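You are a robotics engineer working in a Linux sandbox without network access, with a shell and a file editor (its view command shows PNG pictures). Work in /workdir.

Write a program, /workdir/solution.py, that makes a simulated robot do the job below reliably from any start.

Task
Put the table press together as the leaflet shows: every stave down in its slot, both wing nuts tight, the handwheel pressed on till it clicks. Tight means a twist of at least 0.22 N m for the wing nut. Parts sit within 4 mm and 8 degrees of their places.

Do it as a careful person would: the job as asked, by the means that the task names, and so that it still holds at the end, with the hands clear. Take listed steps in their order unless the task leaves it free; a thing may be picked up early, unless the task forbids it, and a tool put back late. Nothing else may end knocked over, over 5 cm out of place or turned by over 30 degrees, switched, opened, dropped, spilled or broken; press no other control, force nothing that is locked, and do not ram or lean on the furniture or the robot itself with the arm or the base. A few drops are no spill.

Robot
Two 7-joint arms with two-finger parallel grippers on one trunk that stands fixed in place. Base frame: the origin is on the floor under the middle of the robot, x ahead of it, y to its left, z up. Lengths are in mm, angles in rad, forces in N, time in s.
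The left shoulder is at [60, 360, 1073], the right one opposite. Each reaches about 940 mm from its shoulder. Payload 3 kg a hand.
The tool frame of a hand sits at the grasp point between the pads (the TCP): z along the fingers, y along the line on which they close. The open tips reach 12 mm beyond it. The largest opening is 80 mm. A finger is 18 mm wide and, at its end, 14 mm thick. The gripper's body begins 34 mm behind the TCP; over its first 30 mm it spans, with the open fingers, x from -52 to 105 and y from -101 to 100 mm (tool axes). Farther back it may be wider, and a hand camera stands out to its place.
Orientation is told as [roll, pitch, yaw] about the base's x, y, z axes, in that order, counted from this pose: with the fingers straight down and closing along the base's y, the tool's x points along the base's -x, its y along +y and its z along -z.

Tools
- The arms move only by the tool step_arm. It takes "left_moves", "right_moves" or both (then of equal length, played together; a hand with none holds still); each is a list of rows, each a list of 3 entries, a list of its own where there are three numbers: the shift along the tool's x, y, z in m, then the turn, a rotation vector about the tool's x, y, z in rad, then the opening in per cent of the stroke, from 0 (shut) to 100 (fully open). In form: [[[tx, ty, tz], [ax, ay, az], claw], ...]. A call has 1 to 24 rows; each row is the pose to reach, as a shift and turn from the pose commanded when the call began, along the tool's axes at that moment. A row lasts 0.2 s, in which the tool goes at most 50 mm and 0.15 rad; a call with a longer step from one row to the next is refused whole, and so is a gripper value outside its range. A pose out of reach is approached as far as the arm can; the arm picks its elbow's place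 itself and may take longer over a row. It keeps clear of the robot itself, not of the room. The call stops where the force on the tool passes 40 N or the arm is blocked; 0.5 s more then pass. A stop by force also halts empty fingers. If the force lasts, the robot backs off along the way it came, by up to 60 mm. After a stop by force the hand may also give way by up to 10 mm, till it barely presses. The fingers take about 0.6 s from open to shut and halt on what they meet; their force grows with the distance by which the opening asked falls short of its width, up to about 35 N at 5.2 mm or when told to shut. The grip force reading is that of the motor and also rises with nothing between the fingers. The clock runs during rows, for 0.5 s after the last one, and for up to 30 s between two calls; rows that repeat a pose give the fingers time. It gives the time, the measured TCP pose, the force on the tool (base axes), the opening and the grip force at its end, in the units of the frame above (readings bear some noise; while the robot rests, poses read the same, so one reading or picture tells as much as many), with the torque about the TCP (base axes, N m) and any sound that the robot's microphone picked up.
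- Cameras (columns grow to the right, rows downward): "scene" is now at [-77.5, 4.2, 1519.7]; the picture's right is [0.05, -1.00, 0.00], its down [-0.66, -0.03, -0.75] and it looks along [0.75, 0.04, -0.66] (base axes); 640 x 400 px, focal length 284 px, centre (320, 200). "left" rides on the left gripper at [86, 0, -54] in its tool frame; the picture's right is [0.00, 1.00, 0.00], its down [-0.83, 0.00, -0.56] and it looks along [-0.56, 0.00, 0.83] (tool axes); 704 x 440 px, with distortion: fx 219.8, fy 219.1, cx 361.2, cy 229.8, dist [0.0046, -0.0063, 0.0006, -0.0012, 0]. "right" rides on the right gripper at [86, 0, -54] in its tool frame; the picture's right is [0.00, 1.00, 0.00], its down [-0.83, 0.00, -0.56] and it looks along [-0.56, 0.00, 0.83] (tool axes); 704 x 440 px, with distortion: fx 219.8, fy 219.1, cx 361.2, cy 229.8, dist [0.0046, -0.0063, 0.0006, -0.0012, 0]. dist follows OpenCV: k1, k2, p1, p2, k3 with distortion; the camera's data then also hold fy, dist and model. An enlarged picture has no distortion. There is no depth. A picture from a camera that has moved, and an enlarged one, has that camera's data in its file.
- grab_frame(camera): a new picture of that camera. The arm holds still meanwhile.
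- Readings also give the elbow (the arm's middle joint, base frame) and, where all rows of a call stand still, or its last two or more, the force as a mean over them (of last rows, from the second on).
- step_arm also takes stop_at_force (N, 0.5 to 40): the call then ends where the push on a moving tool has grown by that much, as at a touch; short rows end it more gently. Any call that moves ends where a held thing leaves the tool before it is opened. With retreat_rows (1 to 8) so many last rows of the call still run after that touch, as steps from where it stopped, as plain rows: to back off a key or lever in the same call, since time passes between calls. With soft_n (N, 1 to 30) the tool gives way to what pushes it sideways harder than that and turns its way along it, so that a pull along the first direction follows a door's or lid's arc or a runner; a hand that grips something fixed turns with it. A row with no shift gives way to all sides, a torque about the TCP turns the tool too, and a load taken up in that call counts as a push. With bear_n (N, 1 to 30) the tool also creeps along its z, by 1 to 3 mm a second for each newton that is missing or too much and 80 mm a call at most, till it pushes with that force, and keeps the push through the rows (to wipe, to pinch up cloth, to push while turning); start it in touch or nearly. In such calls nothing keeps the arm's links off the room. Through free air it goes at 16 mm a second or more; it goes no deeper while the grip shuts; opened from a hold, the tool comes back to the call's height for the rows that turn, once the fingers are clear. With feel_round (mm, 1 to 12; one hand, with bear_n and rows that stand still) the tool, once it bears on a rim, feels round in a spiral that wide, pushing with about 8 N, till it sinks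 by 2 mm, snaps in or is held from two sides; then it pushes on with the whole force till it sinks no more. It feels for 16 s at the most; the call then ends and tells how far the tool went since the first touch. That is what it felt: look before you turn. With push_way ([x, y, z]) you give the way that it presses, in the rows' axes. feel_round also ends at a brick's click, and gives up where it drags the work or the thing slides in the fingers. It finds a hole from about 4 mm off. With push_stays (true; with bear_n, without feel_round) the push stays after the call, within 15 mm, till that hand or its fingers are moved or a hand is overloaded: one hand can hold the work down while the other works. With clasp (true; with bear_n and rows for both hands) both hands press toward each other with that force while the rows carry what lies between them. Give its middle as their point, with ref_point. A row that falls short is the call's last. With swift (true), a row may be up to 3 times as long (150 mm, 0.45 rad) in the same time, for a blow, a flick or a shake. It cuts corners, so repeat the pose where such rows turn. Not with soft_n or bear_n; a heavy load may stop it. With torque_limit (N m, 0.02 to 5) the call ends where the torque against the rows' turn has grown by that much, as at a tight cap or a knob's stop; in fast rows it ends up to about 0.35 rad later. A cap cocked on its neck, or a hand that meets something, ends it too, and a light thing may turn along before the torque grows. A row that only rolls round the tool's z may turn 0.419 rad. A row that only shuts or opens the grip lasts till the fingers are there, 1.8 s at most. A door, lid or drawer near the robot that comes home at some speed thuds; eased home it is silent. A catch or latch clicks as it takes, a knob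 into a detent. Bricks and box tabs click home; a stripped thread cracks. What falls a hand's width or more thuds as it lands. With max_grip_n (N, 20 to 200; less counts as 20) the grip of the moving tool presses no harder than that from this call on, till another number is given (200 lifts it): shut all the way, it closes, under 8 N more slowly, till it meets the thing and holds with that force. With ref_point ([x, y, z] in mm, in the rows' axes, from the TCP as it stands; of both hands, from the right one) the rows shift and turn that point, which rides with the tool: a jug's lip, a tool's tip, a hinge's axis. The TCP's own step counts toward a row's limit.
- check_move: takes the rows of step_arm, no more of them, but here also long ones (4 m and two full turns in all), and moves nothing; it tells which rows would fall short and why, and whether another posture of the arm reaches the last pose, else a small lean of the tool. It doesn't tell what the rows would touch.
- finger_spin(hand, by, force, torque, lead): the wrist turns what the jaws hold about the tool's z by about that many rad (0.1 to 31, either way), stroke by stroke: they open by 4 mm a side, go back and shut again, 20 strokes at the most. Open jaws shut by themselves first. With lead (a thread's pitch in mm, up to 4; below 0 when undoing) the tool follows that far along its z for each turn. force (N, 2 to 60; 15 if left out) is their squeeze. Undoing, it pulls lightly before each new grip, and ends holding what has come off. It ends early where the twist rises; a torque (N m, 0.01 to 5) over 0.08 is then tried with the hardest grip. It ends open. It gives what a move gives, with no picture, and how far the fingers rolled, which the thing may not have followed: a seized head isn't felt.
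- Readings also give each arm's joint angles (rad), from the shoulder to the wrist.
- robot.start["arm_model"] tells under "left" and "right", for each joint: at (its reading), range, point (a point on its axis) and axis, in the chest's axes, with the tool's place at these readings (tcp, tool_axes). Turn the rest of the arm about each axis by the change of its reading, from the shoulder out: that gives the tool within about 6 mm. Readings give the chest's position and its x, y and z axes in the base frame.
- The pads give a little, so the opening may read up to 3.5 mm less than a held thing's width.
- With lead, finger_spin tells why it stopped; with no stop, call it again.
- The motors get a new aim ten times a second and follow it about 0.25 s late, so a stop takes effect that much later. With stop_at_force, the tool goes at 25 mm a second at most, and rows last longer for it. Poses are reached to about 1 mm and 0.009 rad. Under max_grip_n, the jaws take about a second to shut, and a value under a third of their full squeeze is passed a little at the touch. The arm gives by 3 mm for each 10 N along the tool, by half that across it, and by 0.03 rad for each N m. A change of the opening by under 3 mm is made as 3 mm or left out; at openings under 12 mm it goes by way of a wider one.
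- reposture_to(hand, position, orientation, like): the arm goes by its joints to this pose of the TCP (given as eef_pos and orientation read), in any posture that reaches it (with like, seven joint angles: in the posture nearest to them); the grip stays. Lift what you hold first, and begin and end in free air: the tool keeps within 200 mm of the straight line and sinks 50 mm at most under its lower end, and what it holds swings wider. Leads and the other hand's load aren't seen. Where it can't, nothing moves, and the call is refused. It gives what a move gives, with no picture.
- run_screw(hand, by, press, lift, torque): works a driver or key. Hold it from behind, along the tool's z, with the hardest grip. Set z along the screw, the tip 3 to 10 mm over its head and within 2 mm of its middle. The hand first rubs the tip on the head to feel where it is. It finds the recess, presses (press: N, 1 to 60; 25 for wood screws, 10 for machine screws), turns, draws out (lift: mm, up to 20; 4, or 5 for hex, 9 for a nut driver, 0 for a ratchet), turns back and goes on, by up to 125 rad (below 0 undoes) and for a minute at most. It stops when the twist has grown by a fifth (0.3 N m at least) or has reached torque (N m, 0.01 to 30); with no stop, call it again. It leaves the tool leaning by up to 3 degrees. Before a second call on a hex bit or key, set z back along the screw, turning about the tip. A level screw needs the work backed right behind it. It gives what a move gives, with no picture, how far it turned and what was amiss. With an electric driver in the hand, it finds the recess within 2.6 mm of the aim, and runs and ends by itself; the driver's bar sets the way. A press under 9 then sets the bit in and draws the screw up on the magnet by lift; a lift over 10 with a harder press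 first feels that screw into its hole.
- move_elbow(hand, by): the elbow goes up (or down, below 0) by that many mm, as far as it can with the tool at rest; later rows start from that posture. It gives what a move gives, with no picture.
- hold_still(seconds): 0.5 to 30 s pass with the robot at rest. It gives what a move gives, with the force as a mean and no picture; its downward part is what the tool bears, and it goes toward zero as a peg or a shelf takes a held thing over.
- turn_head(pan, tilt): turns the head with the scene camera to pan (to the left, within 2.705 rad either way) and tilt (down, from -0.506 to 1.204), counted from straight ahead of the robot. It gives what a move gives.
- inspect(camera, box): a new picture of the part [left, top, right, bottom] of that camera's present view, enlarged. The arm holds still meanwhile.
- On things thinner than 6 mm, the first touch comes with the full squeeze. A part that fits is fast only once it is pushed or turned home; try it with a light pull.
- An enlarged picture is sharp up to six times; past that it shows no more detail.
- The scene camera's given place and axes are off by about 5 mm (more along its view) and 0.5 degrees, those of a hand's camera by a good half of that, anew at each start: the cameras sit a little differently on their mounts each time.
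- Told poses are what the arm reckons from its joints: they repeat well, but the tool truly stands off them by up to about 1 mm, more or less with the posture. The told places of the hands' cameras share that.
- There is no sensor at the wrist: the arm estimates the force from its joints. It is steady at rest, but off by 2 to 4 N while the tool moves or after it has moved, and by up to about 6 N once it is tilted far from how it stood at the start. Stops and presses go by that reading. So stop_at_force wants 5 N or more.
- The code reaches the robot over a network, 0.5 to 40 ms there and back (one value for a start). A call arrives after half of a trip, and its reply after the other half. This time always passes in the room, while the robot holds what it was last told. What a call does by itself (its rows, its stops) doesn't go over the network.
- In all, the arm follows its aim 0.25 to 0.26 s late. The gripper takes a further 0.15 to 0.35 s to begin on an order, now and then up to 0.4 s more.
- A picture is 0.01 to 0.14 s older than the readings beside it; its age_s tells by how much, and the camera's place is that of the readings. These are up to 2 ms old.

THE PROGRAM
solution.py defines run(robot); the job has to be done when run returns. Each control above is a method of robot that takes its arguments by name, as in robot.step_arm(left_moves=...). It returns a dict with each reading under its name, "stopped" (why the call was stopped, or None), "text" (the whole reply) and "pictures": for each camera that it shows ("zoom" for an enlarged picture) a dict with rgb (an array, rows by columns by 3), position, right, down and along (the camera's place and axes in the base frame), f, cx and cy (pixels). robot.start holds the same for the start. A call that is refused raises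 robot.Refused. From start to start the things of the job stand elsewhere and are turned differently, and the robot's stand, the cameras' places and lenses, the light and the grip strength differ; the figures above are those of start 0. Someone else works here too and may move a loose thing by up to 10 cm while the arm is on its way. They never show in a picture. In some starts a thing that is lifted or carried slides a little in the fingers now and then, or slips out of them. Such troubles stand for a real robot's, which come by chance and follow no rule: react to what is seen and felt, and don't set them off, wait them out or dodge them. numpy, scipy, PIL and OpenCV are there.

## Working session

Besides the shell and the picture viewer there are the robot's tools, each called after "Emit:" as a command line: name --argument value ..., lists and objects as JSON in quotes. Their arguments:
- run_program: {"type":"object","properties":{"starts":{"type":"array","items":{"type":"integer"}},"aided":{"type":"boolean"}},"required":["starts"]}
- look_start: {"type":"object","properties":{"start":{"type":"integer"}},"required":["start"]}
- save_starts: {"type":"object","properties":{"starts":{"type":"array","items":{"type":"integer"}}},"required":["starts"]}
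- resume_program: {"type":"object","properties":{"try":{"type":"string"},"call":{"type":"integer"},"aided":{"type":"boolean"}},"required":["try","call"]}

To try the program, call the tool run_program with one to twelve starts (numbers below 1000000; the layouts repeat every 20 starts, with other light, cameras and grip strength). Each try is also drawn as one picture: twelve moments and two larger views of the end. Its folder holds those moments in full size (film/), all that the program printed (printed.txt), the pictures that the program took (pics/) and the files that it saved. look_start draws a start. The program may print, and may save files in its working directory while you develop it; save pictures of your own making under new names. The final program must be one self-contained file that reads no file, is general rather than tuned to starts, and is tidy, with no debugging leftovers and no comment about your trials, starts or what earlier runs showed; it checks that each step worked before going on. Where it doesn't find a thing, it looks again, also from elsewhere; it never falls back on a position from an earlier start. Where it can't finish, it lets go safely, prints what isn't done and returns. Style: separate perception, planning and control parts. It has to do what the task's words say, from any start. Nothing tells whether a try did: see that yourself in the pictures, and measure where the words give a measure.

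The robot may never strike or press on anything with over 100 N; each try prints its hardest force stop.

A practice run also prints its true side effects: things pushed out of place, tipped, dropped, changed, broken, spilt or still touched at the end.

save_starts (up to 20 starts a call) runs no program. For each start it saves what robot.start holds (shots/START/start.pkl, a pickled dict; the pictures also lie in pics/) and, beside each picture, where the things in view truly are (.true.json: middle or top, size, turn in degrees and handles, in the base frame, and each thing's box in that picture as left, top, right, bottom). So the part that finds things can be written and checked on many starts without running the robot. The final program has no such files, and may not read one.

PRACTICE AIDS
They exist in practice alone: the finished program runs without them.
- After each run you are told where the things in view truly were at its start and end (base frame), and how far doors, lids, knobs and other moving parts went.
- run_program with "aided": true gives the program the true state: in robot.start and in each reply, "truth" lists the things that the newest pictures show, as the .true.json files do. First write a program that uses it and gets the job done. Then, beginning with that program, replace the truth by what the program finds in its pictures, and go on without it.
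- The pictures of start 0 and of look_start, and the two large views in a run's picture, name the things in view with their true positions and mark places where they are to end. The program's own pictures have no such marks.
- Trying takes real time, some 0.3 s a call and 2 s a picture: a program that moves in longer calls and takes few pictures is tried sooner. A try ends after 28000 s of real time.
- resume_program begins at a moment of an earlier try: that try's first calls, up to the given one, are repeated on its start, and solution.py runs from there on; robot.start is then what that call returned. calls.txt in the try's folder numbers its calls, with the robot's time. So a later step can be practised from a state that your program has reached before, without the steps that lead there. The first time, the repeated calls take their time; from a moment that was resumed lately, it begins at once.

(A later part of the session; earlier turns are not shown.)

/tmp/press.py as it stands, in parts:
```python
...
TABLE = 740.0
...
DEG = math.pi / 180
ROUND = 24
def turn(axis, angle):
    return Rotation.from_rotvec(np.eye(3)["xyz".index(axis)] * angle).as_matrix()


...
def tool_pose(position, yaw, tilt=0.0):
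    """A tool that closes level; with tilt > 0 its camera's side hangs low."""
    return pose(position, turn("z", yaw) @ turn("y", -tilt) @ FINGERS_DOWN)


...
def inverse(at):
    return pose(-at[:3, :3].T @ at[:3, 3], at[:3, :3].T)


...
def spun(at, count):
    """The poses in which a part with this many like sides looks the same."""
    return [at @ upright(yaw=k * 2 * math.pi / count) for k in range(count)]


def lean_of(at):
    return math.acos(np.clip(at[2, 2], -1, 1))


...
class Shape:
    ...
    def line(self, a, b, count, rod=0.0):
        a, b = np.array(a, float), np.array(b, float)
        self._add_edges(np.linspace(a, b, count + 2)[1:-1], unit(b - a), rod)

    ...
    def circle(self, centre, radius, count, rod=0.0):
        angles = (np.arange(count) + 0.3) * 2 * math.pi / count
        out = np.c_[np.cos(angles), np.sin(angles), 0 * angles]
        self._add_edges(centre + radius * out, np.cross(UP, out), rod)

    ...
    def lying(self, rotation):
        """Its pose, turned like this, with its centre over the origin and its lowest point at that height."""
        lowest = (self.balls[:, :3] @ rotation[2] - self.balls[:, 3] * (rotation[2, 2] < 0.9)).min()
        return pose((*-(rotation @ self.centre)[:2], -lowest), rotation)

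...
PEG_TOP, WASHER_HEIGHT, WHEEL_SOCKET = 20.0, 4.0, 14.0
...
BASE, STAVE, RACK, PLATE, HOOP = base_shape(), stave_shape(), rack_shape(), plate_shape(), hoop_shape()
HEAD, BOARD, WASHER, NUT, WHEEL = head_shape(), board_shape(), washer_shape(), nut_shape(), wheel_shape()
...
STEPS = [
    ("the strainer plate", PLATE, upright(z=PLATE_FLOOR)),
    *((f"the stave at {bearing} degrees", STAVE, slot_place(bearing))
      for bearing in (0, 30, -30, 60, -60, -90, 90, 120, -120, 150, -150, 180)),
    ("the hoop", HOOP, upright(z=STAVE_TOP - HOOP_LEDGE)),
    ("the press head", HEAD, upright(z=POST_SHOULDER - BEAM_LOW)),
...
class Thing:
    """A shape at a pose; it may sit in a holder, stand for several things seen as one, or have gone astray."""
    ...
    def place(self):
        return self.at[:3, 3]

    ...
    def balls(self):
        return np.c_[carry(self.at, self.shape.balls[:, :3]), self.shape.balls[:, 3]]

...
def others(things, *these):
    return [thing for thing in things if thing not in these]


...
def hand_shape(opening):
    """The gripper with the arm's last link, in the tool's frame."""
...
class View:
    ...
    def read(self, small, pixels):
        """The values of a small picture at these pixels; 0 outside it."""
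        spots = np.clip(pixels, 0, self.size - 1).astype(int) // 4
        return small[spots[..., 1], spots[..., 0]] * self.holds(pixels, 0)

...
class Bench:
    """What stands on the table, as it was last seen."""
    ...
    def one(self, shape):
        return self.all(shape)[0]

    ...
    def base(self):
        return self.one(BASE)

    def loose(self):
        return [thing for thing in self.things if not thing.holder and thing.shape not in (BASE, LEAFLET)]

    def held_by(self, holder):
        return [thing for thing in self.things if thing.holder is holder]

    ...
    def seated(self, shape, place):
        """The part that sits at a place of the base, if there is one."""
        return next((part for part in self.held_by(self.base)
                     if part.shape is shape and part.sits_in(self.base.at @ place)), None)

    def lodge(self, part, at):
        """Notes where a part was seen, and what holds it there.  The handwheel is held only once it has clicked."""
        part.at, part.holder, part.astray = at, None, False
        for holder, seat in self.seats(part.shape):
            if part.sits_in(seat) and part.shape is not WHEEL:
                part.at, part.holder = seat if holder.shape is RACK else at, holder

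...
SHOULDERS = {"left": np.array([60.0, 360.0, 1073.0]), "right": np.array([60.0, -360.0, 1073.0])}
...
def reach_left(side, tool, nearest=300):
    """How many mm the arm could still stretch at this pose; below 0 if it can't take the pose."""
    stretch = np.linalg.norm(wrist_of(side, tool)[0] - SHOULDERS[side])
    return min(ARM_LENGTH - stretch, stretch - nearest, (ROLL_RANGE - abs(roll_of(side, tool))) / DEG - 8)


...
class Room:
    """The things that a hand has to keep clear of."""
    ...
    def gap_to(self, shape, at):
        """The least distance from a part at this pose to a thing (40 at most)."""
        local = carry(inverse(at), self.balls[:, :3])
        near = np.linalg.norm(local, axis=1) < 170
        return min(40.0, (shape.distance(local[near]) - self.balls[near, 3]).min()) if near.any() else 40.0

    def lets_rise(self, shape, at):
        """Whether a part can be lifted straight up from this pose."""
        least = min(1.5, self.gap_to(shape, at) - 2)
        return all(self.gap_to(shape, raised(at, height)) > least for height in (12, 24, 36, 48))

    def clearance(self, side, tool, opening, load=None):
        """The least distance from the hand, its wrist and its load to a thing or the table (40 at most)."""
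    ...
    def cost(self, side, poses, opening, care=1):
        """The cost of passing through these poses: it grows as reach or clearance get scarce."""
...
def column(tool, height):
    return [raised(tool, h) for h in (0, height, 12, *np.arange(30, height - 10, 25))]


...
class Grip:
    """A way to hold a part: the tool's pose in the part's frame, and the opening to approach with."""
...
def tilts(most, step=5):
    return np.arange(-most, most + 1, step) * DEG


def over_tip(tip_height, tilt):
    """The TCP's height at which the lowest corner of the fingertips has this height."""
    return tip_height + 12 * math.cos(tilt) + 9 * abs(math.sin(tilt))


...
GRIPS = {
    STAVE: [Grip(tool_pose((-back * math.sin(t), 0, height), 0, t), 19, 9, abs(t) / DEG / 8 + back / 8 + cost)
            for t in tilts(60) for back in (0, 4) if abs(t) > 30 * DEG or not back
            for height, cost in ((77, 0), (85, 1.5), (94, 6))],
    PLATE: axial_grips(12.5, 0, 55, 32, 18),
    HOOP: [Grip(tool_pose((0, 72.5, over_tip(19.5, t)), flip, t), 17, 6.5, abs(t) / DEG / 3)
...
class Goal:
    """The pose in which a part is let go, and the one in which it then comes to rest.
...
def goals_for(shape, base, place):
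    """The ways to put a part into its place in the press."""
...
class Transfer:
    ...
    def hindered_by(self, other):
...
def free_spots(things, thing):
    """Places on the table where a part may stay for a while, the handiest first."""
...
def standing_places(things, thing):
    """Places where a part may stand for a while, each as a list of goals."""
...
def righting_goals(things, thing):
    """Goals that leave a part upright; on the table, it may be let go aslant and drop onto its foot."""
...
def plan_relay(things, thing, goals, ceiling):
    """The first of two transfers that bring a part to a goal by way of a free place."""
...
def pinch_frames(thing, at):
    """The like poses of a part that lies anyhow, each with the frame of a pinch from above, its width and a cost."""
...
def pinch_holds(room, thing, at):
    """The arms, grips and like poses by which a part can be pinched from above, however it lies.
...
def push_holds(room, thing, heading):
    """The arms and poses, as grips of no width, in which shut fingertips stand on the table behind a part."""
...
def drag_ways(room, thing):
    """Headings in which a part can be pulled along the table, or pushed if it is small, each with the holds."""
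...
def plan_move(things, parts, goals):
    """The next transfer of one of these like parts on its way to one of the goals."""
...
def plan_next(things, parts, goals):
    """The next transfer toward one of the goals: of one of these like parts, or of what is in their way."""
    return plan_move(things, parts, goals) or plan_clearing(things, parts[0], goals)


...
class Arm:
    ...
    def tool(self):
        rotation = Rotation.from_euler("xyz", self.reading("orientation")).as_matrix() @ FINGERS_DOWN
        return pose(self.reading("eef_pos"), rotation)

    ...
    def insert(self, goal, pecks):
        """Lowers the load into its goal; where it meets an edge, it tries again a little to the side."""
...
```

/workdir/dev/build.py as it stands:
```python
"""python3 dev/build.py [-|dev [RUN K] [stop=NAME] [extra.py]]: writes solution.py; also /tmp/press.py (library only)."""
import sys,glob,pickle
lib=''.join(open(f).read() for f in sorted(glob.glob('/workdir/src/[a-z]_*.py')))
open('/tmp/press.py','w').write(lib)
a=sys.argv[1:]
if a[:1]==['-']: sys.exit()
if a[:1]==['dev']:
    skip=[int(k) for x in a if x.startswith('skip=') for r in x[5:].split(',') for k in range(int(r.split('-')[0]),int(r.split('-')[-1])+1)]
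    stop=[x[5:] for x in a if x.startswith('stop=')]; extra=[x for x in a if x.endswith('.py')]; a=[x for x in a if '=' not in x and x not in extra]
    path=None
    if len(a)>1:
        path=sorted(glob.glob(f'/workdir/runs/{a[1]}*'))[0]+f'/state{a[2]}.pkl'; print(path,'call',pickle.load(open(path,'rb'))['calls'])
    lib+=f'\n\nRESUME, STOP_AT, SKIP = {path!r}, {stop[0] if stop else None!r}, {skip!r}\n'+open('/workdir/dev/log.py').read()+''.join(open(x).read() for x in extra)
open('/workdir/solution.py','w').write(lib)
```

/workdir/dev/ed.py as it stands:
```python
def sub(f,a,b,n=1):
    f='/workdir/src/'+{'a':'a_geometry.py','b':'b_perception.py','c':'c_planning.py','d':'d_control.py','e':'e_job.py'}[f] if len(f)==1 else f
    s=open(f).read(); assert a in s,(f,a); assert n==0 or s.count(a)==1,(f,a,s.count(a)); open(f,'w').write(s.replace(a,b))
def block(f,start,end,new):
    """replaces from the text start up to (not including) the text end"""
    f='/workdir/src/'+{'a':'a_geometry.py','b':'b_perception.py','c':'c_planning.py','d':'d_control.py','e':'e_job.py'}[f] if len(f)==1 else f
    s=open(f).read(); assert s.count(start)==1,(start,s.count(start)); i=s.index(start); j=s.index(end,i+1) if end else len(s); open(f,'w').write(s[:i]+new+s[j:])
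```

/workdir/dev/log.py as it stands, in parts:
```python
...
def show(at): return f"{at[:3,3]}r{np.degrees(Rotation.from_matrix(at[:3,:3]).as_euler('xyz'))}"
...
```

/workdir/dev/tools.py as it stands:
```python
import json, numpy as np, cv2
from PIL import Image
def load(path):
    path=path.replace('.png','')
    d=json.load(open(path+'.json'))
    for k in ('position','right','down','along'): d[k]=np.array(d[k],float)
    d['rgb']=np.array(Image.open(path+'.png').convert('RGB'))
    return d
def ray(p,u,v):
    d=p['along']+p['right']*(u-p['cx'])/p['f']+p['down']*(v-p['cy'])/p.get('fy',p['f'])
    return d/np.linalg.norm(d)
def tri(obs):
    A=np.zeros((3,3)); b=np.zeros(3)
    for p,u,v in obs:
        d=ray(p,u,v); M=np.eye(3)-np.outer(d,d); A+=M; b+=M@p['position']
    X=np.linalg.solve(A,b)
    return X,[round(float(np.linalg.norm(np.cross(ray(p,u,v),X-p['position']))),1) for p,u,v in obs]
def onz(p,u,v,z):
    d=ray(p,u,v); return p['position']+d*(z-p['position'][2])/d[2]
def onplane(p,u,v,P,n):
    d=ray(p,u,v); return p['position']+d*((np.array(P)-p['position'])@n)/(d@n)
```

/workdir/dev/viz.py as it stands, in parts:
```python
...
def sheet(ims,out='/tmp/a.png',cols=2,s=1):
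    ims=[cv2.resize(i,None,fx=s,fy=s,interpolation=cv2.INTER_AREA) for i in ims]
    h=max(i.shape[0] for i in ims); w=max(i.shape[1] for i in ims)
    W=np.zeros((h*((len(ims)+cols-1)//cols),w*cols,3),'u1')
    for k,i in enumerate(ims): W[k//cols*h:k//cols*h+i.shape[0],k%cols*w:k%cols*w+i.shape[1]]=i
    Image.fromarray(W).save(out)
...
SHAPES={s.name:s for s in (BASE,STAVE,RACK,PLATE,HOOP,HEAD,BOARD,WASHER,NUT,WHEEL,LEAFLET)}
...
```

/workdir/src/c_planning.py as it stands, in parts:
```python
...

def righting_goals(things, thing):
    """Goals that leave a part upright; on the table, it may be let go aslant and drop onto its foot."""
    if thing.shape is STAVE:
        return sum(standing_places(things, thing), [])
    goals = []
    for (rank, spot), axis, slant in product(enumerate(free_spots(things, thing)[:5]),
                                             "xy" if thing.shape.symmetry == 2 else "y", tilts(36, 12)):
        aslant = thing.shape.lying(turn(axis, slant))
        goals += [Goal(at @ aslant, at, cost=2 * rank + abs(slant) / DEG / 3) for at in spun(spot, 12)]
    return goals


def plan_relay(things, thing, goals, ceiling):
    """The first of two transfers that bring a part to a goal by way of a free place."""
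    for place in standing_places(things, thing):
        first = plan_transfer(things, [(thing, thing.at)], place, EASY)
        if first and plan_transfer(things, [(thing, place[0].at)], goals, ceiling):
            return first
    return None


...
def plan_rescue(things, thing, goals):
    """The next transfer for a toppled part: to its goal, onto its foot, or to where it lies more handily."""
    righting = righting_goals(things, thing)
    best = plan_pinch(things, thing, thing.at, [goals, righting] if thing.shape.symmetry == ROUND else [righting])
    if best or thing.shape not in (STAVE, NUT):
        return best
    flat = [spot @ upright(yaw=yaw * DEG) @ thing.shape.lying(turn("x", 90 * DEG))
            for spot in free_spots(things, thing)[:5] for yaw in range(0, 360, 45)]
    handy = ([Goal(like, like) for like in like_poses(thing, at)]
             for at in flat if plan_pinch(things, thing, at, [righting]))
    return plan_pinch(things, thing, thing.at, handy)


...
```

```bash
cd /workdir && cat > dev/rescue.py <<'EOF'
"""python3 dev/rescue.py i n: plans the recorded drop cases offline"""
import sys; sys.path.insert(0,'/workdir/dev')
from viz import *
import press
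def bench_from(screens):
    b=Bench(); b.things+=[Thing(SHAPES[n],a) for n,a in screens]
    for t in b.things:
        if t.shape in GRIPS: b.lodge(t,t.at)
        if t.shape in (WASHER,NUT) and not t.holder and abs(t.place[2]-TABLE-PEG_TOP)<3: t.holder=b.one(BOARD)
    return b
def rescue(b,thing,most=14):
    out=[]
    for k in range(most):
        steps=[s for s in STEPS if s[1] is thing.shape and not b.seated(*s[1:])]
        goals=goals_for(thing.shape,b.base,steps[0][2]); t0=time.time()
        t=plan_next(b.things,[thing],goals)
        if not t: return out+[f'NONE({time.time()-t0:.0f}s)']
        who='SELF' if t.thing is thing else (t.thing.holder.shape.name if t.thing.holder else 'loose ')+t.thing.shape.name[:2]
        how=('push' if not t.grip.width else 'drag')+str((t.goal.at-t.start)[:2,3].round()) if t.dragged else '>'+(t.goal.holder.shape.name if t.goal.holder else 'table')
        out.append(f'{who}{how}:{t.cost:.0f}({time.time()-t0:.0f}s)')
        b.lodge(t.thing,t.goal.rest)
        if thing.holder or (t.thing is thing and not thing.toppled and not t.dragged): return out
    return out+['LONG']
if __name__=='__main__':
    C=pickle.load(open('/workdir/dev/plancases.pkl','rb'))
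    for f,name,at,screens in (C[int(sys.argv[1])::int(sys.argv[2])] if sys.argv[1].isdigit() else [c for c in C if any(a in c[0] for a in sys.argv[1:])]):
        b=bench_from(screens); thing=Thing(SHAPES[name],at); b.things.append(thing); b.lodge(thing,at)
        print(f,name,(thing.centre-b.base.place).round(),f'lean{lean_of(thing.at)/DEG:.0f} in{len(b.held_by(b.base))}',*rescue(b,thing),flush=True)
EOF
(OMP_NUM_THREADS=1 timeout 570 python3 dev/rescue.py 0 2 > /tmp/o0.txt 2>&1 & OMP_NUM_THREADS=1 timeout 570 python3 dev/rescue.py 1 2 > /tmp/o1.txt 2>&1; wait; cat /tmp/o0.txt /tmp/o1.txt)
```

```text
030_start2/fallen2346 stave [25.  2. 59.] lean89 in4 basest>rack:18(18s) NONE(152s)
030_start16/fallen298 stave [ 14. -34.  60.] lean89 in5 NONE(26s)
030_start3/fallen140 stave [-79. 105.   5.] lean90 in2 NONE(65s)
030_start17/fallen523 stave [-148.  137.    4.] lean90 in1 rackst>base:25(125s) SELF>rack:39(2s)
030_start17/fallen97 stave [-181.  250.   73.] lean17 in1 SELF>rack:15(5s)
030_start6/fallen754 wing nut [-183. -114.    9.] lean90 in16 SELF>table:42(8s)
030_start16/fallen235 stave [-120.  -45.    5.] lean90 in5 loose ha>table:5(13s) SELFpush[ 30. -74.]:13(6s) SELF>rack:20(2s)
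030_start2/fallen3418 stave [-75. -17.  59.] lean75 in7 basest>rack:8(53s) basest>rack:12(49s) SELF>rack:32(2s)
030_start8/fallen459 stave [-19. 173.   6.] lean89 in10 SELF>rack:46(1s)
029_start19/fallen179 stave [-74. 106.  51.] lean0 in3 SELF>base:38(4s)
```

```bash
cd /workdir && cat > /tmp/p1.py <<'EOF'
import sys; sys.path.insert(0,'/workdir/dev')
from rescue import *
import cProfile,pstats
C=pickle.load(open('/workdir/dev/plancases.pkl','rb'))
f,name,at,screens=[c for c in C if sys.argv[1] in c[0]][0]
b=bench_from(screens); thing=Thing(SHAPES[name],at); b.things.append(thing); b.lodge(thing,at)
print((thing.centre-b.base.place).round(),[(t.shape.name,(t.place-b.base.place)[:2].round()) for t in b.loose()])
steps=[s for s in STEPS if s[1] is thing.shape and not b.seated(*s[1:])]
goals=goals_for(thing.shape,b.base,steps[0][2])
p=cProfile.Profile(); p.enable(); t=plan_move(b.things,[thing],goals); p.disable(); print(t is not None)
pstats.Stats(p).sort_stats('cumtime').print_stats('press',16)
EOF
(OMP_NUM_THREADS=1 timeout 570 python3 /tmp/p1.py fallen448 > /tmp/o0.txt 2>&1 & OMP_NUM_THREADS=1 timeout 570 python3 /tmp/p1.py fallen140 > /tmp/o1.txt 2>&1; wait; cat /tmp/o0.txt /tmp/o1.txt | grep -v '^$' | cut -c1-260)
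```

```text
[-46. 148.   5.] [('rack', array([-144.,  267.])), ('board', array([-131., -272.])), ('hoop', array([103., 252.])), ('handwheel', array([-182.,   30.])), ('press head', array([  56., -299.])), ('stave', array([-53.,  99.]))]
False
         18162134 function calls (17954076 primitive calls) in 62.631 seconds
   Ordered by: cumulative time
   List reduced from 209 to 73 due to restriction <'press'>
   List reduced from 73 to 16 due to restriction <16>
   ncalls  tottime  percall  cumtime  percall filename:lineno(function)
        1    0.000    0.000   62.646   62.646 /tmp/press.py:1568(plan_move)
        1    0.000    0.000   58.715   58.715 /tmp/press.py:1513(plan_rescue)
     18/2    0.010    0.001   58.275   29.137 /tmp/press.py:1497(plan_pinch)
       19    0.464    0.024   56.416    2.969 /tmp/press.py:1466(pinch_holds)
    46272    0.374    0.000   52.843    0.001 /tmp/press.py:1165(cost)
        1    0.002    0.002   50.386   50.386 /tmp/press.py:1521(<genexpr>)
    37893    7.023    0.000   41.089    0.001 /tmp/press.py:1112(clearance)
    51864    2.157    0.000   22.176    0.000 /tmp/press.py:185(distance)
    51864    8.885    0.000   17.304    0.000 /tmp/press.py:176(_beyond_solids)
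   240744    0.144    0.000   11.247    0.000 /tmp/press.py:1167(<genexpr>)
   194472    0.804    0.000   11.103    0.000 /tmp/press.py:1048(reach_left)
   426837    4.231    0.000    9.186    0.000 /tmp/press.py:1033(wrist_of)
    51864    3.368    0.000    8.382    0.000 /tmp/press.py:170(_in_solids)
   465186    1.775    0.000    5.481    0.000 /tmp/press.py:96(unit)
     3036    0.255    0.000    5.396    0.002 /tmp/press.py:1327(cheapest)
     3016    0.006    0.000    4.866    0.002 /tmp/press.py:1339(best_goal)
[-79. 105.   5.] [('rack', array([-113.,  229.])), ('board', array([-151., -387.])), ('hoop', array([ 97., 295.])), ('handwheel', array([-110., -143.])), ('press head', array([  74., -225.])), ('stave', array([-29., 104.]))]
False
         2699512 function calls (2664949 primitive calls) in 14.741 seconds
   Ordered by: cumulative time
   List reduced from 199 to 63 due to restriction <'press'>
   List reduced from 63 to 16 due to restriction <16>
   ncalls  tottime  percall  cumtime  percall filename:lineno(function)
        1    0.000    0.000   14.741   14.741 /tmp/press.py:1568(plan_move)
        3    0.064    0.021   13.932    4.644 /tmp/press.py:1466(pinch_holds)
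     8448    0.066    0.000   13.163    0.002 /tmp/press.py:1165(cost)
     5271    1.521    0.000   10.948    0.002 /tmp/press.py:1112(clearance)
        1    0.000    0.000    9.684    9.684 /tmp/press.py:1513(plan_rescue)
        2    0.000    0.000    9.301    4.650 /tmp/press.py:1497(plan_pinch)
     6359    0.563    0.000    7.428    0.001 /tmp/press.py:185(distance)
     6359    2.611    0.000    6.106    0.001 /tmp/press.py:176(_beyond_solids)
        1    0.000    0.000    5.058    5.058 /tmp/press.py:1540(plan_drag)
        1    0.000    0.000    5.056    5.056 /tmp/press.py:1526(drag_ways)
     6359    1.350    0.000    3.488    0.001 /tmp/press.py:170(_in_solids)
    42240    0.026    0.000    2.125    0.000 /tmp/press.py:1167(<genexpr>)
    33792    0.150    0.000    2.099    0.000 /tmp/press.py:1048(reach_left)
    72855    0.796    0.000    1.727    0.000 /tmp/press.py:1033(wrist_of)
    25436    1.095    0.000    1.095    0.000 /tmp/press.py:172(<genexpr>)
    78198    0.331    0.000    1.010    0.000 /tmp/press.py:96(unit)
```

```bash
cd /workdir && cat > /tmp/e4.py <<'EOF'
import sys; sys.path.insert(0,'/workdir/dev')
from ed import *
block('c','''    for (start, frame, width, cost), side, tilt in product(pinch_frames''','def push_holds(','''    for (start, frame, width, cost), side, tilt in product(pinch_frames(thing, at), SHOULDERS, tilts(45, 9)):
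        best = None
        for depth, margin in ((2, 7), (4, 7), (4, 14), (8, 14)):
            tools = column(frame @ tool_pose((0, 0, over_tip(-depth, tilt)), 0, tilt), 45)
            taking = room.cost(side, tools, width + margin)
            if taking == math.inf:
                break
            if min(alone.gap_to(hand_shape(round(width + margin)), tool) for tool in tools[::2]) > 1:
                taking += 4 + cost + abs(tilt) / DEG / 8 - depth / 2 + 4 * np.random.random()
                best = Grip(inverse(start) @ tools[0], width + margin, width, taking)
        holds += [(side, best, start)] if best else []
    return holds


''')
EOF
python3 /tmp/e4.py && python3 dev/build.py - && cat > /tmp/p2.py <<'EOF'
import sys; sys.path.insert(0,'/workdir/dev')
from rescue import *
C=pickle.load(open('/workdir/dev/plancases.pkl','rb'))
for key in sys.argv[1:]:
    f,name,at,screens=[c for c in C if key in c[0]][0]
    b=bench_from(screens); thing=Thing(SHAPES[name],at); b.things.append(thing); b.lodge(thing,at)
    room=Room(others(b.things,thing)); t0=time.time()
    H=pinch_holds(room,thing,at)
    print(f,'base',b.base.place[:2].round(),'rise',room.lets_rise(STAVE,at),f'gap {room.gap_to(STAVE,at):.1f}',len(H),f'{time.time()-t0:.1f}s', 'spots',[ (s[:2,3]-b.base.place[:2]).round().tolist() for s in free_spots(b.things,thing)])
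    print('  ',sorted({(s[0],round(g.tool[2,3]),round(math.degrees(math.acos(-g.tool[2,2]))),g.width) for s,g,_ in H})[:30])
    print('  ',[(round(h/DEG),len(hs)) for h,hs in drag_ways(room,thing) if not hs[0][1].width])
EOF
python3 /tmp/p2.py fallen448 fallen140 fallen298 fallen2346 fallen322 fallen1148 fallen622
```

```text
030_start2/fallen448 base [790.  51.] rise True gap 23.8 12 0.6s spots [[-174.0, -110.0], [-114.0, -130.0]]
   [('l', 50, 72, 25), ('l', 50, 81, 25), ('l', 50, 99, 25), ('l', 50, 108, 25), ('l', 70, 108, 25), ('l', 70, 117, 25)]
   [(172, 2), (262, 1)]
030_start3/fallen140 base [790.  -1.] rise True gap 11.0 0 0.4s spots [[-175.0, -250.0], [-55.0, -250.0], [5.0, -350.0]]
   []
   []
030_start16/fallen298 base [ 792. -100.] rise True gap -0.3 0 0.1s spots [[-175.0, -69.0], [-177.0, -249.0], [24.0, -210.0], [8.0, 330.0]]
   []
   []
030_start2/fallen2346 base [790.  51.] rise True gap 0.8 0 0.1s spots [[-174.0, -110.0], [-114.0, -130.0]]
   []
   []
030_start6/fallen322 base [ 790. -100.] rise False gap -0.8 0 0.9s spots [[-175.0, -70.0], [-35.0, -210.0], [6.0, 310.0], [-174.0, 330.0]]
   []
   []
030_start16/fallen1148 base [ 792. -100.] rise True gap -1.3 16 1.0s spots [[-175.0, -69.0], [-177.0, -249.0], [24.0, -210.0], [8.0, 330.0]]
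   [('l', 67, 89, 25), ('l', 85, 98, 25), ('l', 86, 107, 25), ('l', 91, 37, 25), ('l', 91, 46, 25), ('l', 91, 55, 25), ('r', 67, 89, 25), ('r', 85, 98, 25), ('r', 86, 107, 25), ('r', 91, 55, 25)]
   [(144, 6), (54, 16), (324, 10)]
030_start3/fallen622 base [790.  -1.] rise False gap 6.1 136 1.8s spots [[-175.0, -250.0], [-55.0, -250.0], [5.0, -350.0]]
   [('l', 50, 44, 9), ('l', 50, 53, 9), ('l', 50, 62, 9), ('l', 50, 71, 9), ('l', 50, 73, 9), ('l', 50, 80, 9), ('l', 50, 82, 9), ('l', 50, 89, 9), ('l', 50, 91, 9), ('l', 50, 98, 9), ('l', 50, 100, 9), ('l', 50, 107, 9), ('l', 50, 109, 9), ('l', 50, 118, 9), ('l', 50, 127, 9), ('l', 50, 136, 9), ('l', 70, 44, 9), ('l', 70, 53, 9), ('l', 70, 62, 9), ('l', 70, 71, 9), ('l', 70, 80, 9), ('l', 70, 82, 9), ('l', 70, 89, 9), ('l', 70, 91, 9), ('l', 70, 98, 9), ('l', 70, 100, 9), ('l', 70, 107, 9), ('l', 70, 109, 9), ('l', 70, 118, 9), ('l', 70, 127, 9)]
   [(356, 19)]
```

```bash
cd /workdir && cat > dev/top.py <<'EOF'
import sys; sys.path.insert(0,'/workdir/dev')
from rescue import *
def top(b,thing,S=1.0):
    im=np.full((int(420*S),int(760*S),3),255,'u1'); B=b.base.place
    px=lambda p:(int((380-(p[1]-B[1]))*S),int((150-(p[0]-B[0]))*S))
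    for t in b.things:
        for p in t.balls():
            z=np.clip((p[2]-TABLE)/150,0,1); cv2.circle(im,px(p),max(1,int(p[3]*S)),(255,0,0) if t is thing else (0,int(200*(1-z)),int(200*z)),-1)
    cv2.line(im,px(B+(-240,-380,0)),px(B+(-240,380,0)),(0,0,0))
    return im
if __name__=='__main__':
    C=pickle.load(open('/workdir/dev/plancases.pkl','rb')); ims=[]
    for key in sys.argv[1:]:
        f,name,at,screens=[c for c in C if key in c[0]][0]
        b=bench_from(screens); thing=Thing(SHAPES[name],at); b.things.append(thing); ims.append(top(b,thing))
    sheet(ims)
EOF
python3 dev/top.py fallen448 fallen140 fallen298 fallen322
```

```text
(no output)
```

View /tmp/a.png

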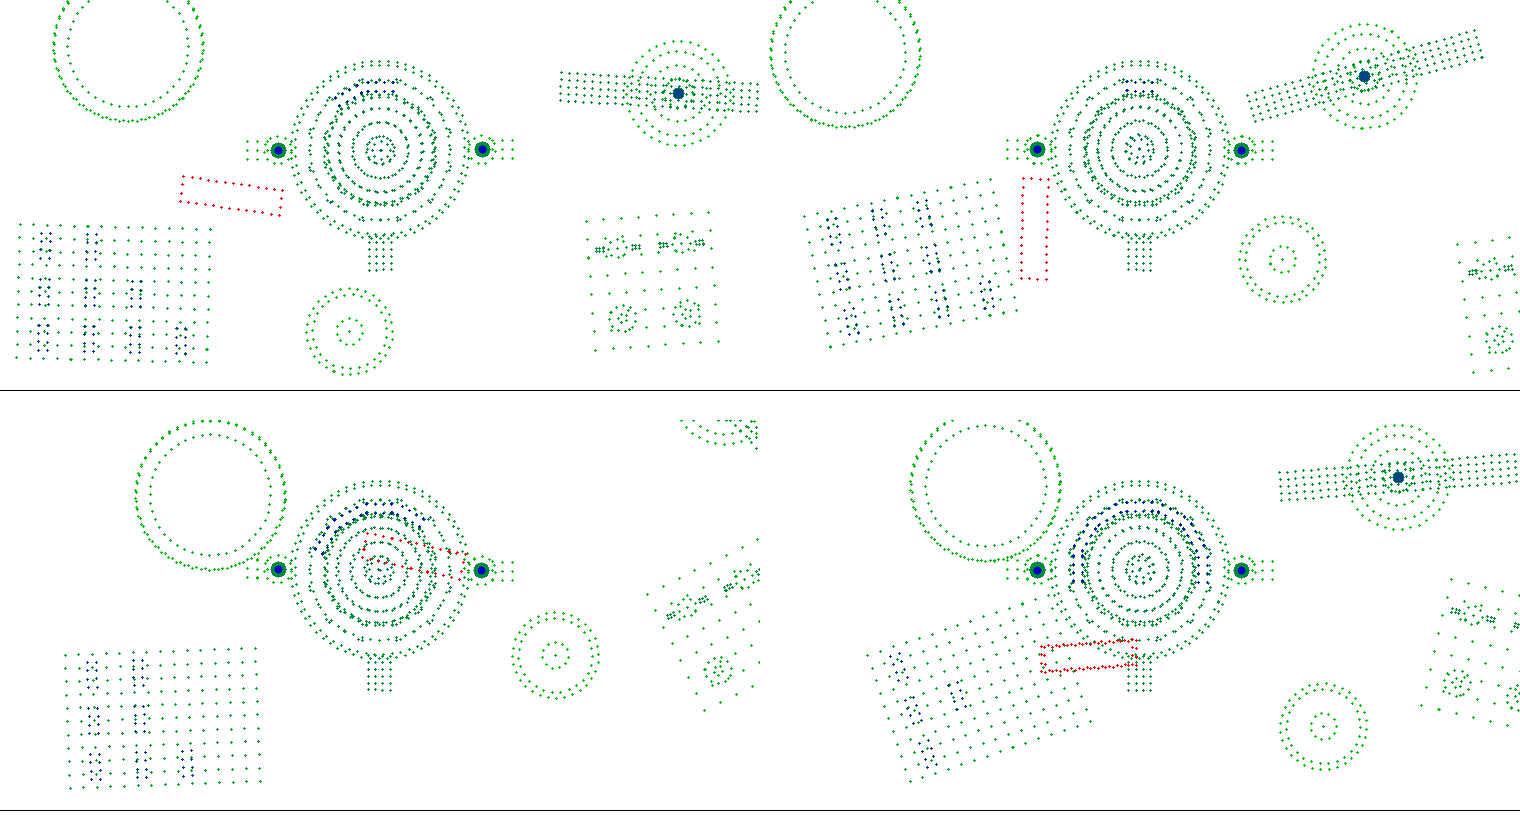

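```bash
cd /workdir && cat > /tmp/e5.py <<'EOF'
import sys; sys.path.insert(0,'/workdir/dev')
from ed import *
block('c','def righting_goals(','def plan_relay(','''def righting_goals(things, thing):
    """Goals that leave a part upright; on the table, a squat one may be let go aslant and drop onto its foot."""
    spots = list(enumerate(free_spots(things, thing)[:5]))
    if thing.shape is STAVE:
        return sum(standing_places(things, thing), []) + [
            Goal(at, at, cost=25 + 2 * rank) for rank, spot in spots for at in spun(spot, 12)]
    goals = []
    for (rank, spot), axis, slant in product(spots, "xy" if thing.shape.symmetry == 2 else "y", tilts(36, 12)):
        aslant = thing.shape.lying(turn(axis, slant))
        goals += [Goal(at @ aslant, at, cost=2 * rank + abs(slant) / DEG / 3) for at in spun(spot, 12)]
    return goals


''')
sub('c','''[goals, righting] if thing.shape.symmetry == ROUND else [righting])''','''[righting] if thing.shape is NUT else [goals, righting])''')
EOF
python3 /tmp/e5.py && python3 dev/build.py - && (OMP_NUM_THREADS=1 timeout 570 python3 dev/rescue.py 0 2 > /tmp/o0.txt 2>&1 & OMP_NUM_THREADS=1 timeout 570 python3 dev/rescue.py 1 2 > /tmp/o1.txt 2>&1; wait; cat /tmp/o0.txt /tmp/o1.txt)
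```

```text
030_start2/fallen2346 stave [25.  2. 59.] lean89 in4 basest>rack:18(7s) NONE(54s)
030_start2/fallen448 stave [-46. 148.   5.] lean90 in3 SELF>table:40(3s) SELF>rack:52(1s)
030_start3/fallen622 stave [-158.   16.   13.] lean89 in2 SELFdrag[  0. -40.]:11(7s) SELF>rack:27(4s)
030_start6/fallen322 stave [-86.  51.  21.] lean66 in8 basest>rack:34(8s) SELFdrag[-104.  -60.]:48(6s) SELF>rack:11(3s)
030_start16/fallen1256 stave [-102.  167.   76.] lean0 in8 SELF>base:14(1s)
030_start16/fallen1148 stave [-143.  105.   21.] lean73 in7 SELF>rack:24(1s)
030_start2/fallen3034 stave [-57.  26.  94.] lean10 in6 SELF>base:27(4s)
030_start8/fallen212 stave [-172.   66.    6.] lean90 in4 SELF>rack:22(1s)
030_start8/fallen612 stave [-148.   92.   14.] lean90 in11 SELF>base:32(3s)
030_start16/fallen298 stave [ 14. -34.  60.] lean89 in5 NONE(6s)
030_start3/fallen140 stave [-79. 105.   5.] lean90 in2 NONE(12s)
030_start17/fallen523 stave [-148.  137.    4.] lean90 in1 SELF>table:46(6s) SELF>table:49(2s)
030_start17/fallen97 stave [-181.  250.   73.] lean17 in1 SELF>base:16(1s)
030_start6/fallen754 wing nut [-183. -114.    9.] lean90 in16 SELF>table:41(4s)
030_start16/fallen235 stave [-120.  -45.    5.] lean90 in5 loose ha>table:5(8s) SELFpush[ 30. -74.]:12(5s) SELF>rack:21(1s)
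030_start2/fallen3418 stave [-75. -17.  59.] lean75 in7 basest>rack:8(28s) basest>rack:12(22s) SELF>rack:38(1s)
030_start8/fallen459 stave [-19. 173.   6.] lean89 in10 SELF>table:55(2s) SELF>rack:32(1s)
029_start19/fallen179 stave [-74. 106.  51.] lean0 in3 SELF>base:38(4s)
```

```bash
cd /workdir && cat > /tmp/p3.py <<'EOF'
import sys; sys.path.insert(0,'/workdir/dev')
from rescue import *
C=pickle.load(open('/workdir/dev/plancases.pkl','rb'))
for key in sys.argv[1:]:
    f,name,at,screens=[c for c in C if key in c[0]][0]
    b=bench_from(screens); thing=Thing(SHAPES[name],at); b.things.append(thing); b.lodge(thing,at); things=b.things
    goals=goals_for(STAVE,b.base,b.base.at*0+[s for s in STEPS if s[1] is STAVE and not b.seated(*s[1:])][0][2])
    near = sorted((other for other in others(things, thing) if other.shape in GRIPS and (not other.holder or other.shape is thing.shape is STAVE)), key=lambda other: cdist(other.balls()[:, :2], thing.balls()[:, :2]).min())
    print(f,len(near),[o.shape.name[:2]+(o.holder.shape.name[0] if o.holder else '') for o in near])
    for count in (4,8,16):
        T=others(things,*near[:count]); room=Room(others(T,thing)); H=pinch_holds(room,thing,at)
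        w=plan_move(T,[thing],goals)
        print(' ',count,len(H),sorted({(s[0],round(g.tool[2,3]),round(math.degrees(math.acos(-g.tool[2,2])))) for s,g,_ in H})[:8],w and (w.dragged,w.goal.at[:3,3].round(),[k for k,o in enumerate(near[:count]) if w.hindered_by(o)], w.hindered_by(Thing(STAVE,goals[0].rest))))
EOF
python3 /tmp/p3.py fallen140 fallen298 fallen2346
```

```text
030_start3/fallen140 14 ['str', 'str', 'str', 'str', 'stb', 'str', 'str', 'str', 'ho', 'str', 'str', 'str', 'ha', 'pr']
  4 0 [] None
  8 0 [] None
  16 0 [] None
030_start16/fallen298 14 ['stb', 'stb', 'stb', 'stb', 'ha', 'ho', 'str', 'pr', 'str', 'str', 'str', 'str', 'str', 'str']
  4 0 [] None
  8 0 [] None
  16 0 [] None
030_start2/fallen2346 14 ['stb', 'stb', 'stb', 'st', 'ha', 'pr', 'ho', 'str', 'str', 'str', 'str', 'str', 'str', 'str']
  4 3 [('l', 70, 109), ('l', 88, 89), ('l', 88, 118)] (False, array([616., -10., 744.]), [0, 1, 2], np.True_)
  8 3 [('l', 70, 109), ('l', 88, 89), ('l', 88, 118)] (False, array([616.,  10., 744.]), [0, 1, 2], np.True_)
  16 3 [('l', 70, 109), ('l', 88, 89), ('l', 88, 118)] (False, array([616.,  10., 744.]), [0, 1, 2], np.True_)
```

```bash
cd /workdir && cat > /tmp/p4.py <<'EOF'
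import sys; sys.path.insert(0,'/workdir/dev')
from rescue import *
C=pickle.load(open('/workdir/dev/plancases.pkl','rb'))
f,name,at,screens=[c for c in C if sys.argv[1] in c[0]][0]
b=bench_from(screens); thing=Thing(SHAPES[name],at); b.things.append(thing); b.lodge(thing,at); things=b.things
print(show(at))
for (start,frame,width,cost) in pinch_frames(thing,at):
  for side in ('right',):
    tools=column(frame@tool_pose((0,0,over_tip(-2,0)),0,0),45)
    print((frame[:3,3]-b.base.place).round(),width,round(min(reach_left(side,p) for p in tools)),[(t.shape.name[:3],round(g)) for t in others(things,thing) for g in [min(Room([t]).clearance(side,p,width+7) for p in tools)] if g<2])
EOF
python3 /tmp/p4.py fallen298
```

```text
[816.72 -84.55 798.41] r[ 89.09  -0.95 -12.54]
[  6. -71.  60.] 25 46 [('bas', -17)]
[ 10. -53.  60.] 25 38 [('bas', -12), ('sta', -7)]
[ 14. -34.  60.] 25 28 [('bas', -12), ('sta', -8)]
[  6. -71.  60.] 25 -6 [('bas', -21)]
[ 10. -53.  60.] 25 -7 [('bas', -10), ('sta', -6), ('sta', 0), ('sta', -7)]
[ 14. -34.  60.] 25 -9 [('sta', -11), ('sta', 0), ('sta', -8)]
[22.  3. 59.] 25 9 [('bas', -7), ('sta', -9), ('sta', -5), ('sta', -7), ('sta', -7), ('str', -7)]
[ 18. -14.  60.] 25 18 [('bas', -19), ('sta', 1), ('sta', -7), ('sta', -8), ('str', -4)]
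[ 14. -34.  60.] 25 28 [('bas', -12), ('sta', -8)]
[22.  3. 59.] 25 -11 [('sta', -3), ('sta', -7), ('sta', -7), ('str', -7)]
[ 18. -14.  60.] 25 -10 [('sta', 1), ('sta', -7), ('sta', -8), ('str', -4)]
[ 14. -34.  60.] 25 -9 [('sta', -11), ('sta', 0), ('sta', -8)]
```

```bash
cd /workdir && python3 dev/build.py dev && python3 -c "import ast;ast.parse(open('solution.py').read())" && python3 -m pyflakes /tmp/press.py 2>&1 | head
```

```text
python3.13: No module named pyflakes
```

Emit:
run_program --starts '[101,102,103,104,105,106,107,108,109,110]' --aided true

```text
start 101: the program ran to its end; ended at 1117 s after 702 calls; force stops 0; side effects: none; picture: runs/031_start101/film.png
truly, at the start (base frame, mm): strainer plate middle [909.0, 346.0, 754.0], turned -3.0 degrees; hoop middle [894.0, 192.0, 755.0], turned 88.0 degrees; press head middle [867.0, -139.0, 797.0], turned 84.0 degrees; stave middle [623.0, 410.0, 798.0], turned -82.0 degrees; stave middle [629.0, 364.0, 798.0], turned -82.0 degrees; stave middle [635.0, 319.0, 798.0], turned -82.0 degrees; stave middle [641.0, 273.0, 798.0], turned -82.0 degrees; stave middle [668.0, 416.0, 798.0], turned -82.0 degrees; stave middle [674.0, 370.0, 798.0], turned -82.0 degrees; stave middle [681.0, 325.0, 798.0], turned -82.0 degrees; stave middle [687.0, 279.0, 798.0], turned -82.0 degrees; stave middle [714.0, 422.0, 798.0], turned -82.0 degrees; stave middle [720.0, 377.0, 798.0], turned -82.0 degrees; stave middle [726.0, 331.0, 798.0], turned -82.0 degrees; stave middle [732.0, 285.0, 798.0], turned -82.0 degrees; washer middle [609.0, -238.0, 762.0], turned -85.0 degrees
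truly, at the end (base frame, mm): strainer plate middle [790.0, 50.0, 797.0], turned -78.0 degrees; hoop middle [790.0, 51.0, 876.0], turned 68.0 degrees; press head middle [789.0, 51.0, 955.0], turned 90.0 degrees; stave middle [728.0, 50.0, 825.0], turned 180.0 degrees; stave middle [790.0, 112.0, 825.0], turned -90.0 degrees; stave middle [790.0, -12.0, 825.0], turned -90.0 degrees; stave middle [844.0, 19.0, 825.0], turned 151.0 degrees; stave middle [736.0, 19.0, 825.0], turned -150.0 degrees; stave middle [736.0, 82.0, 825.0], turned -30.0 degrees; stave middle [822.0, -4.0, 825.0], turned -59.0 degrees; stave middle [844.0, 81.0, 825.0], turned -150.0 degrees; stave middle [759.0, -4.0, 825.0], turned 60.0 degrees; stave middle [759.0, 104.0, 825.0], turned 120.0 degrees; stave middle [822.0, 104.0, 825.0], turned -120.0 degrees; stave middle [853.0, 50.0, 825.0], turned 180.0 degrees; washer middle [790.0, 152.0, 942.0], turned -90.0 degrees
   0.1 -26.8] s=0.94 n=96
[671] === 19 the handwheel clock=1069.1 real=1846
[671] plan left handwheel at [667.1 -40.8] h26 tilt 10 lean 0 cost 9 1s
[674]   reposture left [-0.3 -0.6  0.   2.5  0.   1.2 -0.3] -> [-0.2  0.   0.   2.  -0.   1.2 -0.1] 
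[678]   see handwheel d[-0.3 -0.9  0. ]r[-0. -0.  0.] s=0.90 n=138
[680]   see handwheel d[0.3 0.1 0. ]r[-0.1 -0.   0. ] s=0.87 n=128
[682]   shut w= 25.7 F [-0.9  0.1  0.1]
[687]   held handwheel d[ 0.6 -0.3 -0.5]r[-0.6  0.5  1.7] s=0.75 n=84 
[690]   held handwheel d[ 0.4  0.3 -0.1]r[ 0.5  0.  -0.7] s=0.77 n=84 
[690]   see base d[ 0.1  0.1 -0. ]r[-0.  0.  0.] s=0.70 n=72
[693]   sink True [0.8 0.5 0.5]
[694]   sink True [ 1.1 -0.1 -1.2]
[695] STOP stopped in row 14 (left hand): the force on the tool changed by as muc snap F [-3.3  2.8  0.5] p [ 789.9   50.8 1020.9] w 25.7
[695]   sink True [ 1.7  0.3 -3.6]
[702] end clock=1116.7 real=1895
................................................................................................................................................................................................................................................................................................................................................................................................................................................................................................................................................................................................................................................................................................................................................................................................................................................................................................................................................................................................................................................................................................................................................................................................................................................................................................................................................................................................................................................................................................................................................................................................................................................................

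start 102: the program ran to its end; ended at 943 s after 513 calls; force stops 0; side effects: none; picture: runs/031_start102/film.png
truly, at the start (base frame, mm): strainer plate middle [768.0, 515.0, 754.0], turned 134.0 degrees; hoop middle [893.0, 301.0, 755.0], turned -143.0 degrees; press head middle [846.0, -248.0, 797.0], turned -93.0 degrees; stave middle [602.0, 388.0, 798.0], turned -92.0 degrees; stave middle [601.0, 342.0, 798.0], turned -92.0 degrees; stave middle [600.0, 296.0, 798.0], turned -92.0 degrees; stave middle [599.0, 250.0, 798.0], turned -92.0 degrees; stave middle [648.0, 387.0, 798.0], turned -92.0 degrees; stave middle [647.0, 341.0, 798.0], turned -92.0 degrees; stave middle [646.0, 295.0, 798.0], turned -92.0 degrees; stave middle [645.0, 249.0, 798.0], turned -92.0 degrees; stave middle [694.0, 385.0, 798.0], turned -92.0 degrees; stave middle [693.0, 339.0, 798.0], turned -92.0 degrees; stave middle [692.0, 293.0, 798.0], turned -92.0 degrees; stave middle [691.0, 247.0, 798.0], turned -92.0 degrees; washer middle [621.0, -192.0, 762.0], turned -86.0 degrees
truly, at the end (base frame, mm): strainer plate middle [790.0, 50.0, 797.0], turned 104.0 degrees; hoop middle [893.0, 301.0, 755.0], turned -143.0 degrees; press head middle [846.0, -248.0, 797.0], turned -93.0 degrees; stave middle [603.0, 388.0, 798.0], turned -92.0 degrees; stave middle [601.0, 342.0, 798.0], turned -92.0 degrees; stave middle [790.0, -12.0, 825.0], turned -90.0 degrees; stave middle [822.0, 104.0, 825.0], turned -120.0 degrees; stave middle [649.0, 387.0, 798.0], turned -92.0 degrees; stave middle [647.0, 341.0, 798.0], turned -92.0 degrees; stave middle [821.0, -4.0, 825.0], turned -59.0 degrees; stave middle [844.0, 81.0, 825.0], turned -149.0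 degrees; stave middle [695.0, 385.0, 798.0], turned -92.0 degrees; stave middle [693.0, 339.0, 798.0], turned -92.0 degrees; stave middle [844.0, 18.0, 825.0], turned 150.0 degrees; stave middle [853.0, 50.0, 825.0], turned 180.0 degrees; washer middle [621.0, -192.0, 762.0], turned -86.0 degrees
]   find hoop [893.5 302.7 739.5]r[0.  0.1 0. ] s=0.64 n=138
[501]   see handwheel d[-0.9 -1.  -0.1]r[ 0.   0.  -0.1] s=0.45 n=138
[501]   see press head d[ 0.8 -0.8 -0.5]r[-0.  -0.   0.1] s=0.79 n=166
[501] === 7 the stave at 90 degrees clock=906.5 real=1953
[501] plan left stave at [600.5 343.2] h77 tilt 60 lean 0 cost 34 17s
[504]   see rack d[0.5 0.3 1.2]r[-0.1  0.   0.1] s=0.71 n=257
[506]   see rack d[ 0.7  0.2 -0.1]r[-0.1 -0.1  0.1] s=0.79 n=239
[508]   shut w= 0.0 F [-0.8  0.6 -0.6]
[509] SETBACK the fingers missed the stave
Stopped, because the fingers missed the stave.
Not done: the stave at 90 degrees, the stave at 120 degrees, the stave at -120 degrees, the stave at 150 degrees, the stave at -150 degrees, the stave at 180 degrees, the hoop, the press head, the left washer, the right washer, the left wing nut, the right wing nut, the handwheel
[513] end clock=943.4 real=1991
..................................................................................................................................................................................................................................................................................................................................................................................................................................................................................................................................................................................................................................................................................................................................................................................................................................................................................................................................................................................................................................................................................................................................................................................................................................................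..............................................................................................................................................................................................................................................................................................................................................................................................................

start 103: the program ran to its end; ended at 1074 s after 661 calls; force stops 0; side effects: none; picture: runs/031_start103/film.png
truly, at the start (base frame, mm): strainer plate middle [715.0, 432.0, 754.0], turned 108.0 degrees; hoop middle [889.0, 295.0, 755.0], turned 176.0 degrees; press head middle [865.0, -224.0, 797.0], turned 106.0 degrees; stave middle [618.0, 287.0, 798.0], turned -79.0 degrees; stave middle [627.0, 242.0, 798.0], turned -79.0 degrees; stave middle [636.0, 196.0, 798.0], turned -79.0 degrees; stave middle [645.0, 151.0, 798.0], turned -79.0 degrees; stave middle [663.0, 296.0, 798.0], turned -79.0 degrees; stave middle [672.0, 250.0, 798.0], turned -79.0 degrees; stave middle [681.0, 205.0, 798.0], turned -79.0 degrees; stave middle [690.0, 160.0, 798.0], turned -79.0 degrees; stave middle [709.0, 305.0, 798.0], turned -79.0 degrees; stave middle [718.0, 259.0, 798.0], turned -79.0 degrees; stave middle [726.0, 214.0, 798.0], turned -79.0 degrees; stave middle [735.0, 169.0, 798.0], turned -79.0 degrees; washer middle [601.0, -359.0, 762.0], turned -83.0 degrees
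truly, at the end (base frame, mm): strainer plate middle [789.0, 0.0, 797.0], turned 78.0 degrees; hoop middle [789.0, 0.0, 876.0], turned 159.0 degrees; press head middle [791.0, -1.0, 955.0], turned 90.0 degrees; stave middle [727.0, 0.0, 825.0], turned 180.0 degrees; stave middle [790.0, 62.0, 825.0], turned -90.0 degrees; stave middle [790.0, -62.0, 825.0], turned -90.0 degrees; stave middle [844.0, -31.0, 825.0], turned -30.0 degrees; stave middle [736.0, -31.0, 825.0], turned -150.0 degrees; stave middle [759.0, -54.0, 825.0], turned -120.0 degrees; stave middle [821.0, -54.0, 825.0], turned -60.0 degrees; stave middle [844.0, 31.0, 825.0], turned 31.0 degrees; stave middle [736.0, 31.0, 825.0], turned -30.0 degrees; stave middle [759.0, 54.0, 825.0], turned -60.0 degrees; stave middle [821.0, 54.0, 825.0], turned -121.0 degrees; stave middle [853.0, 0.0, 825.0], turned 180.0 degrees; washer middle [790.0, 101.0, 942.0], turned -45.0 degrees
2 n=100
[627] === 19 the handwheel clock=1028.5 real=1826
[627] plan right handwheel at [ 679.4 -143.1] h27 tilt 15 lean 0 cost 10 1s
[630]   see handwheel d[ 2.  -0.3 -0.3]r[-0.  -0.   0.2] s=0.94 n=137
[632]   see handwheel d[ 0. -0.  0.]r[-0.  -0.   0.2] s=0.88 n=131
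[634]   shut w= 25.3 F [ 0.7  0.7 -1.3]
[639]   held handwheel d[ 0.8 -0.9 -0.4]r[ -0.5  -0.  -15.7] s=0.87 n=89 
[642]   held handwheel d[-0.2 -0.2 -0. ]r[-0.1 -0.  -0.1] s=0.89 n=90 
[645]   held handwheel d[ 0.5  0.1 -0.2]r[-0.1 -0.  -0.1] s=0.89 n=90 
[645]   see base d[ 0.2 -0.2  0. ]r[ 0.  0. -0.] s=0.35 n=44
[648]   sink True [ 0.1  0.2 13.7]
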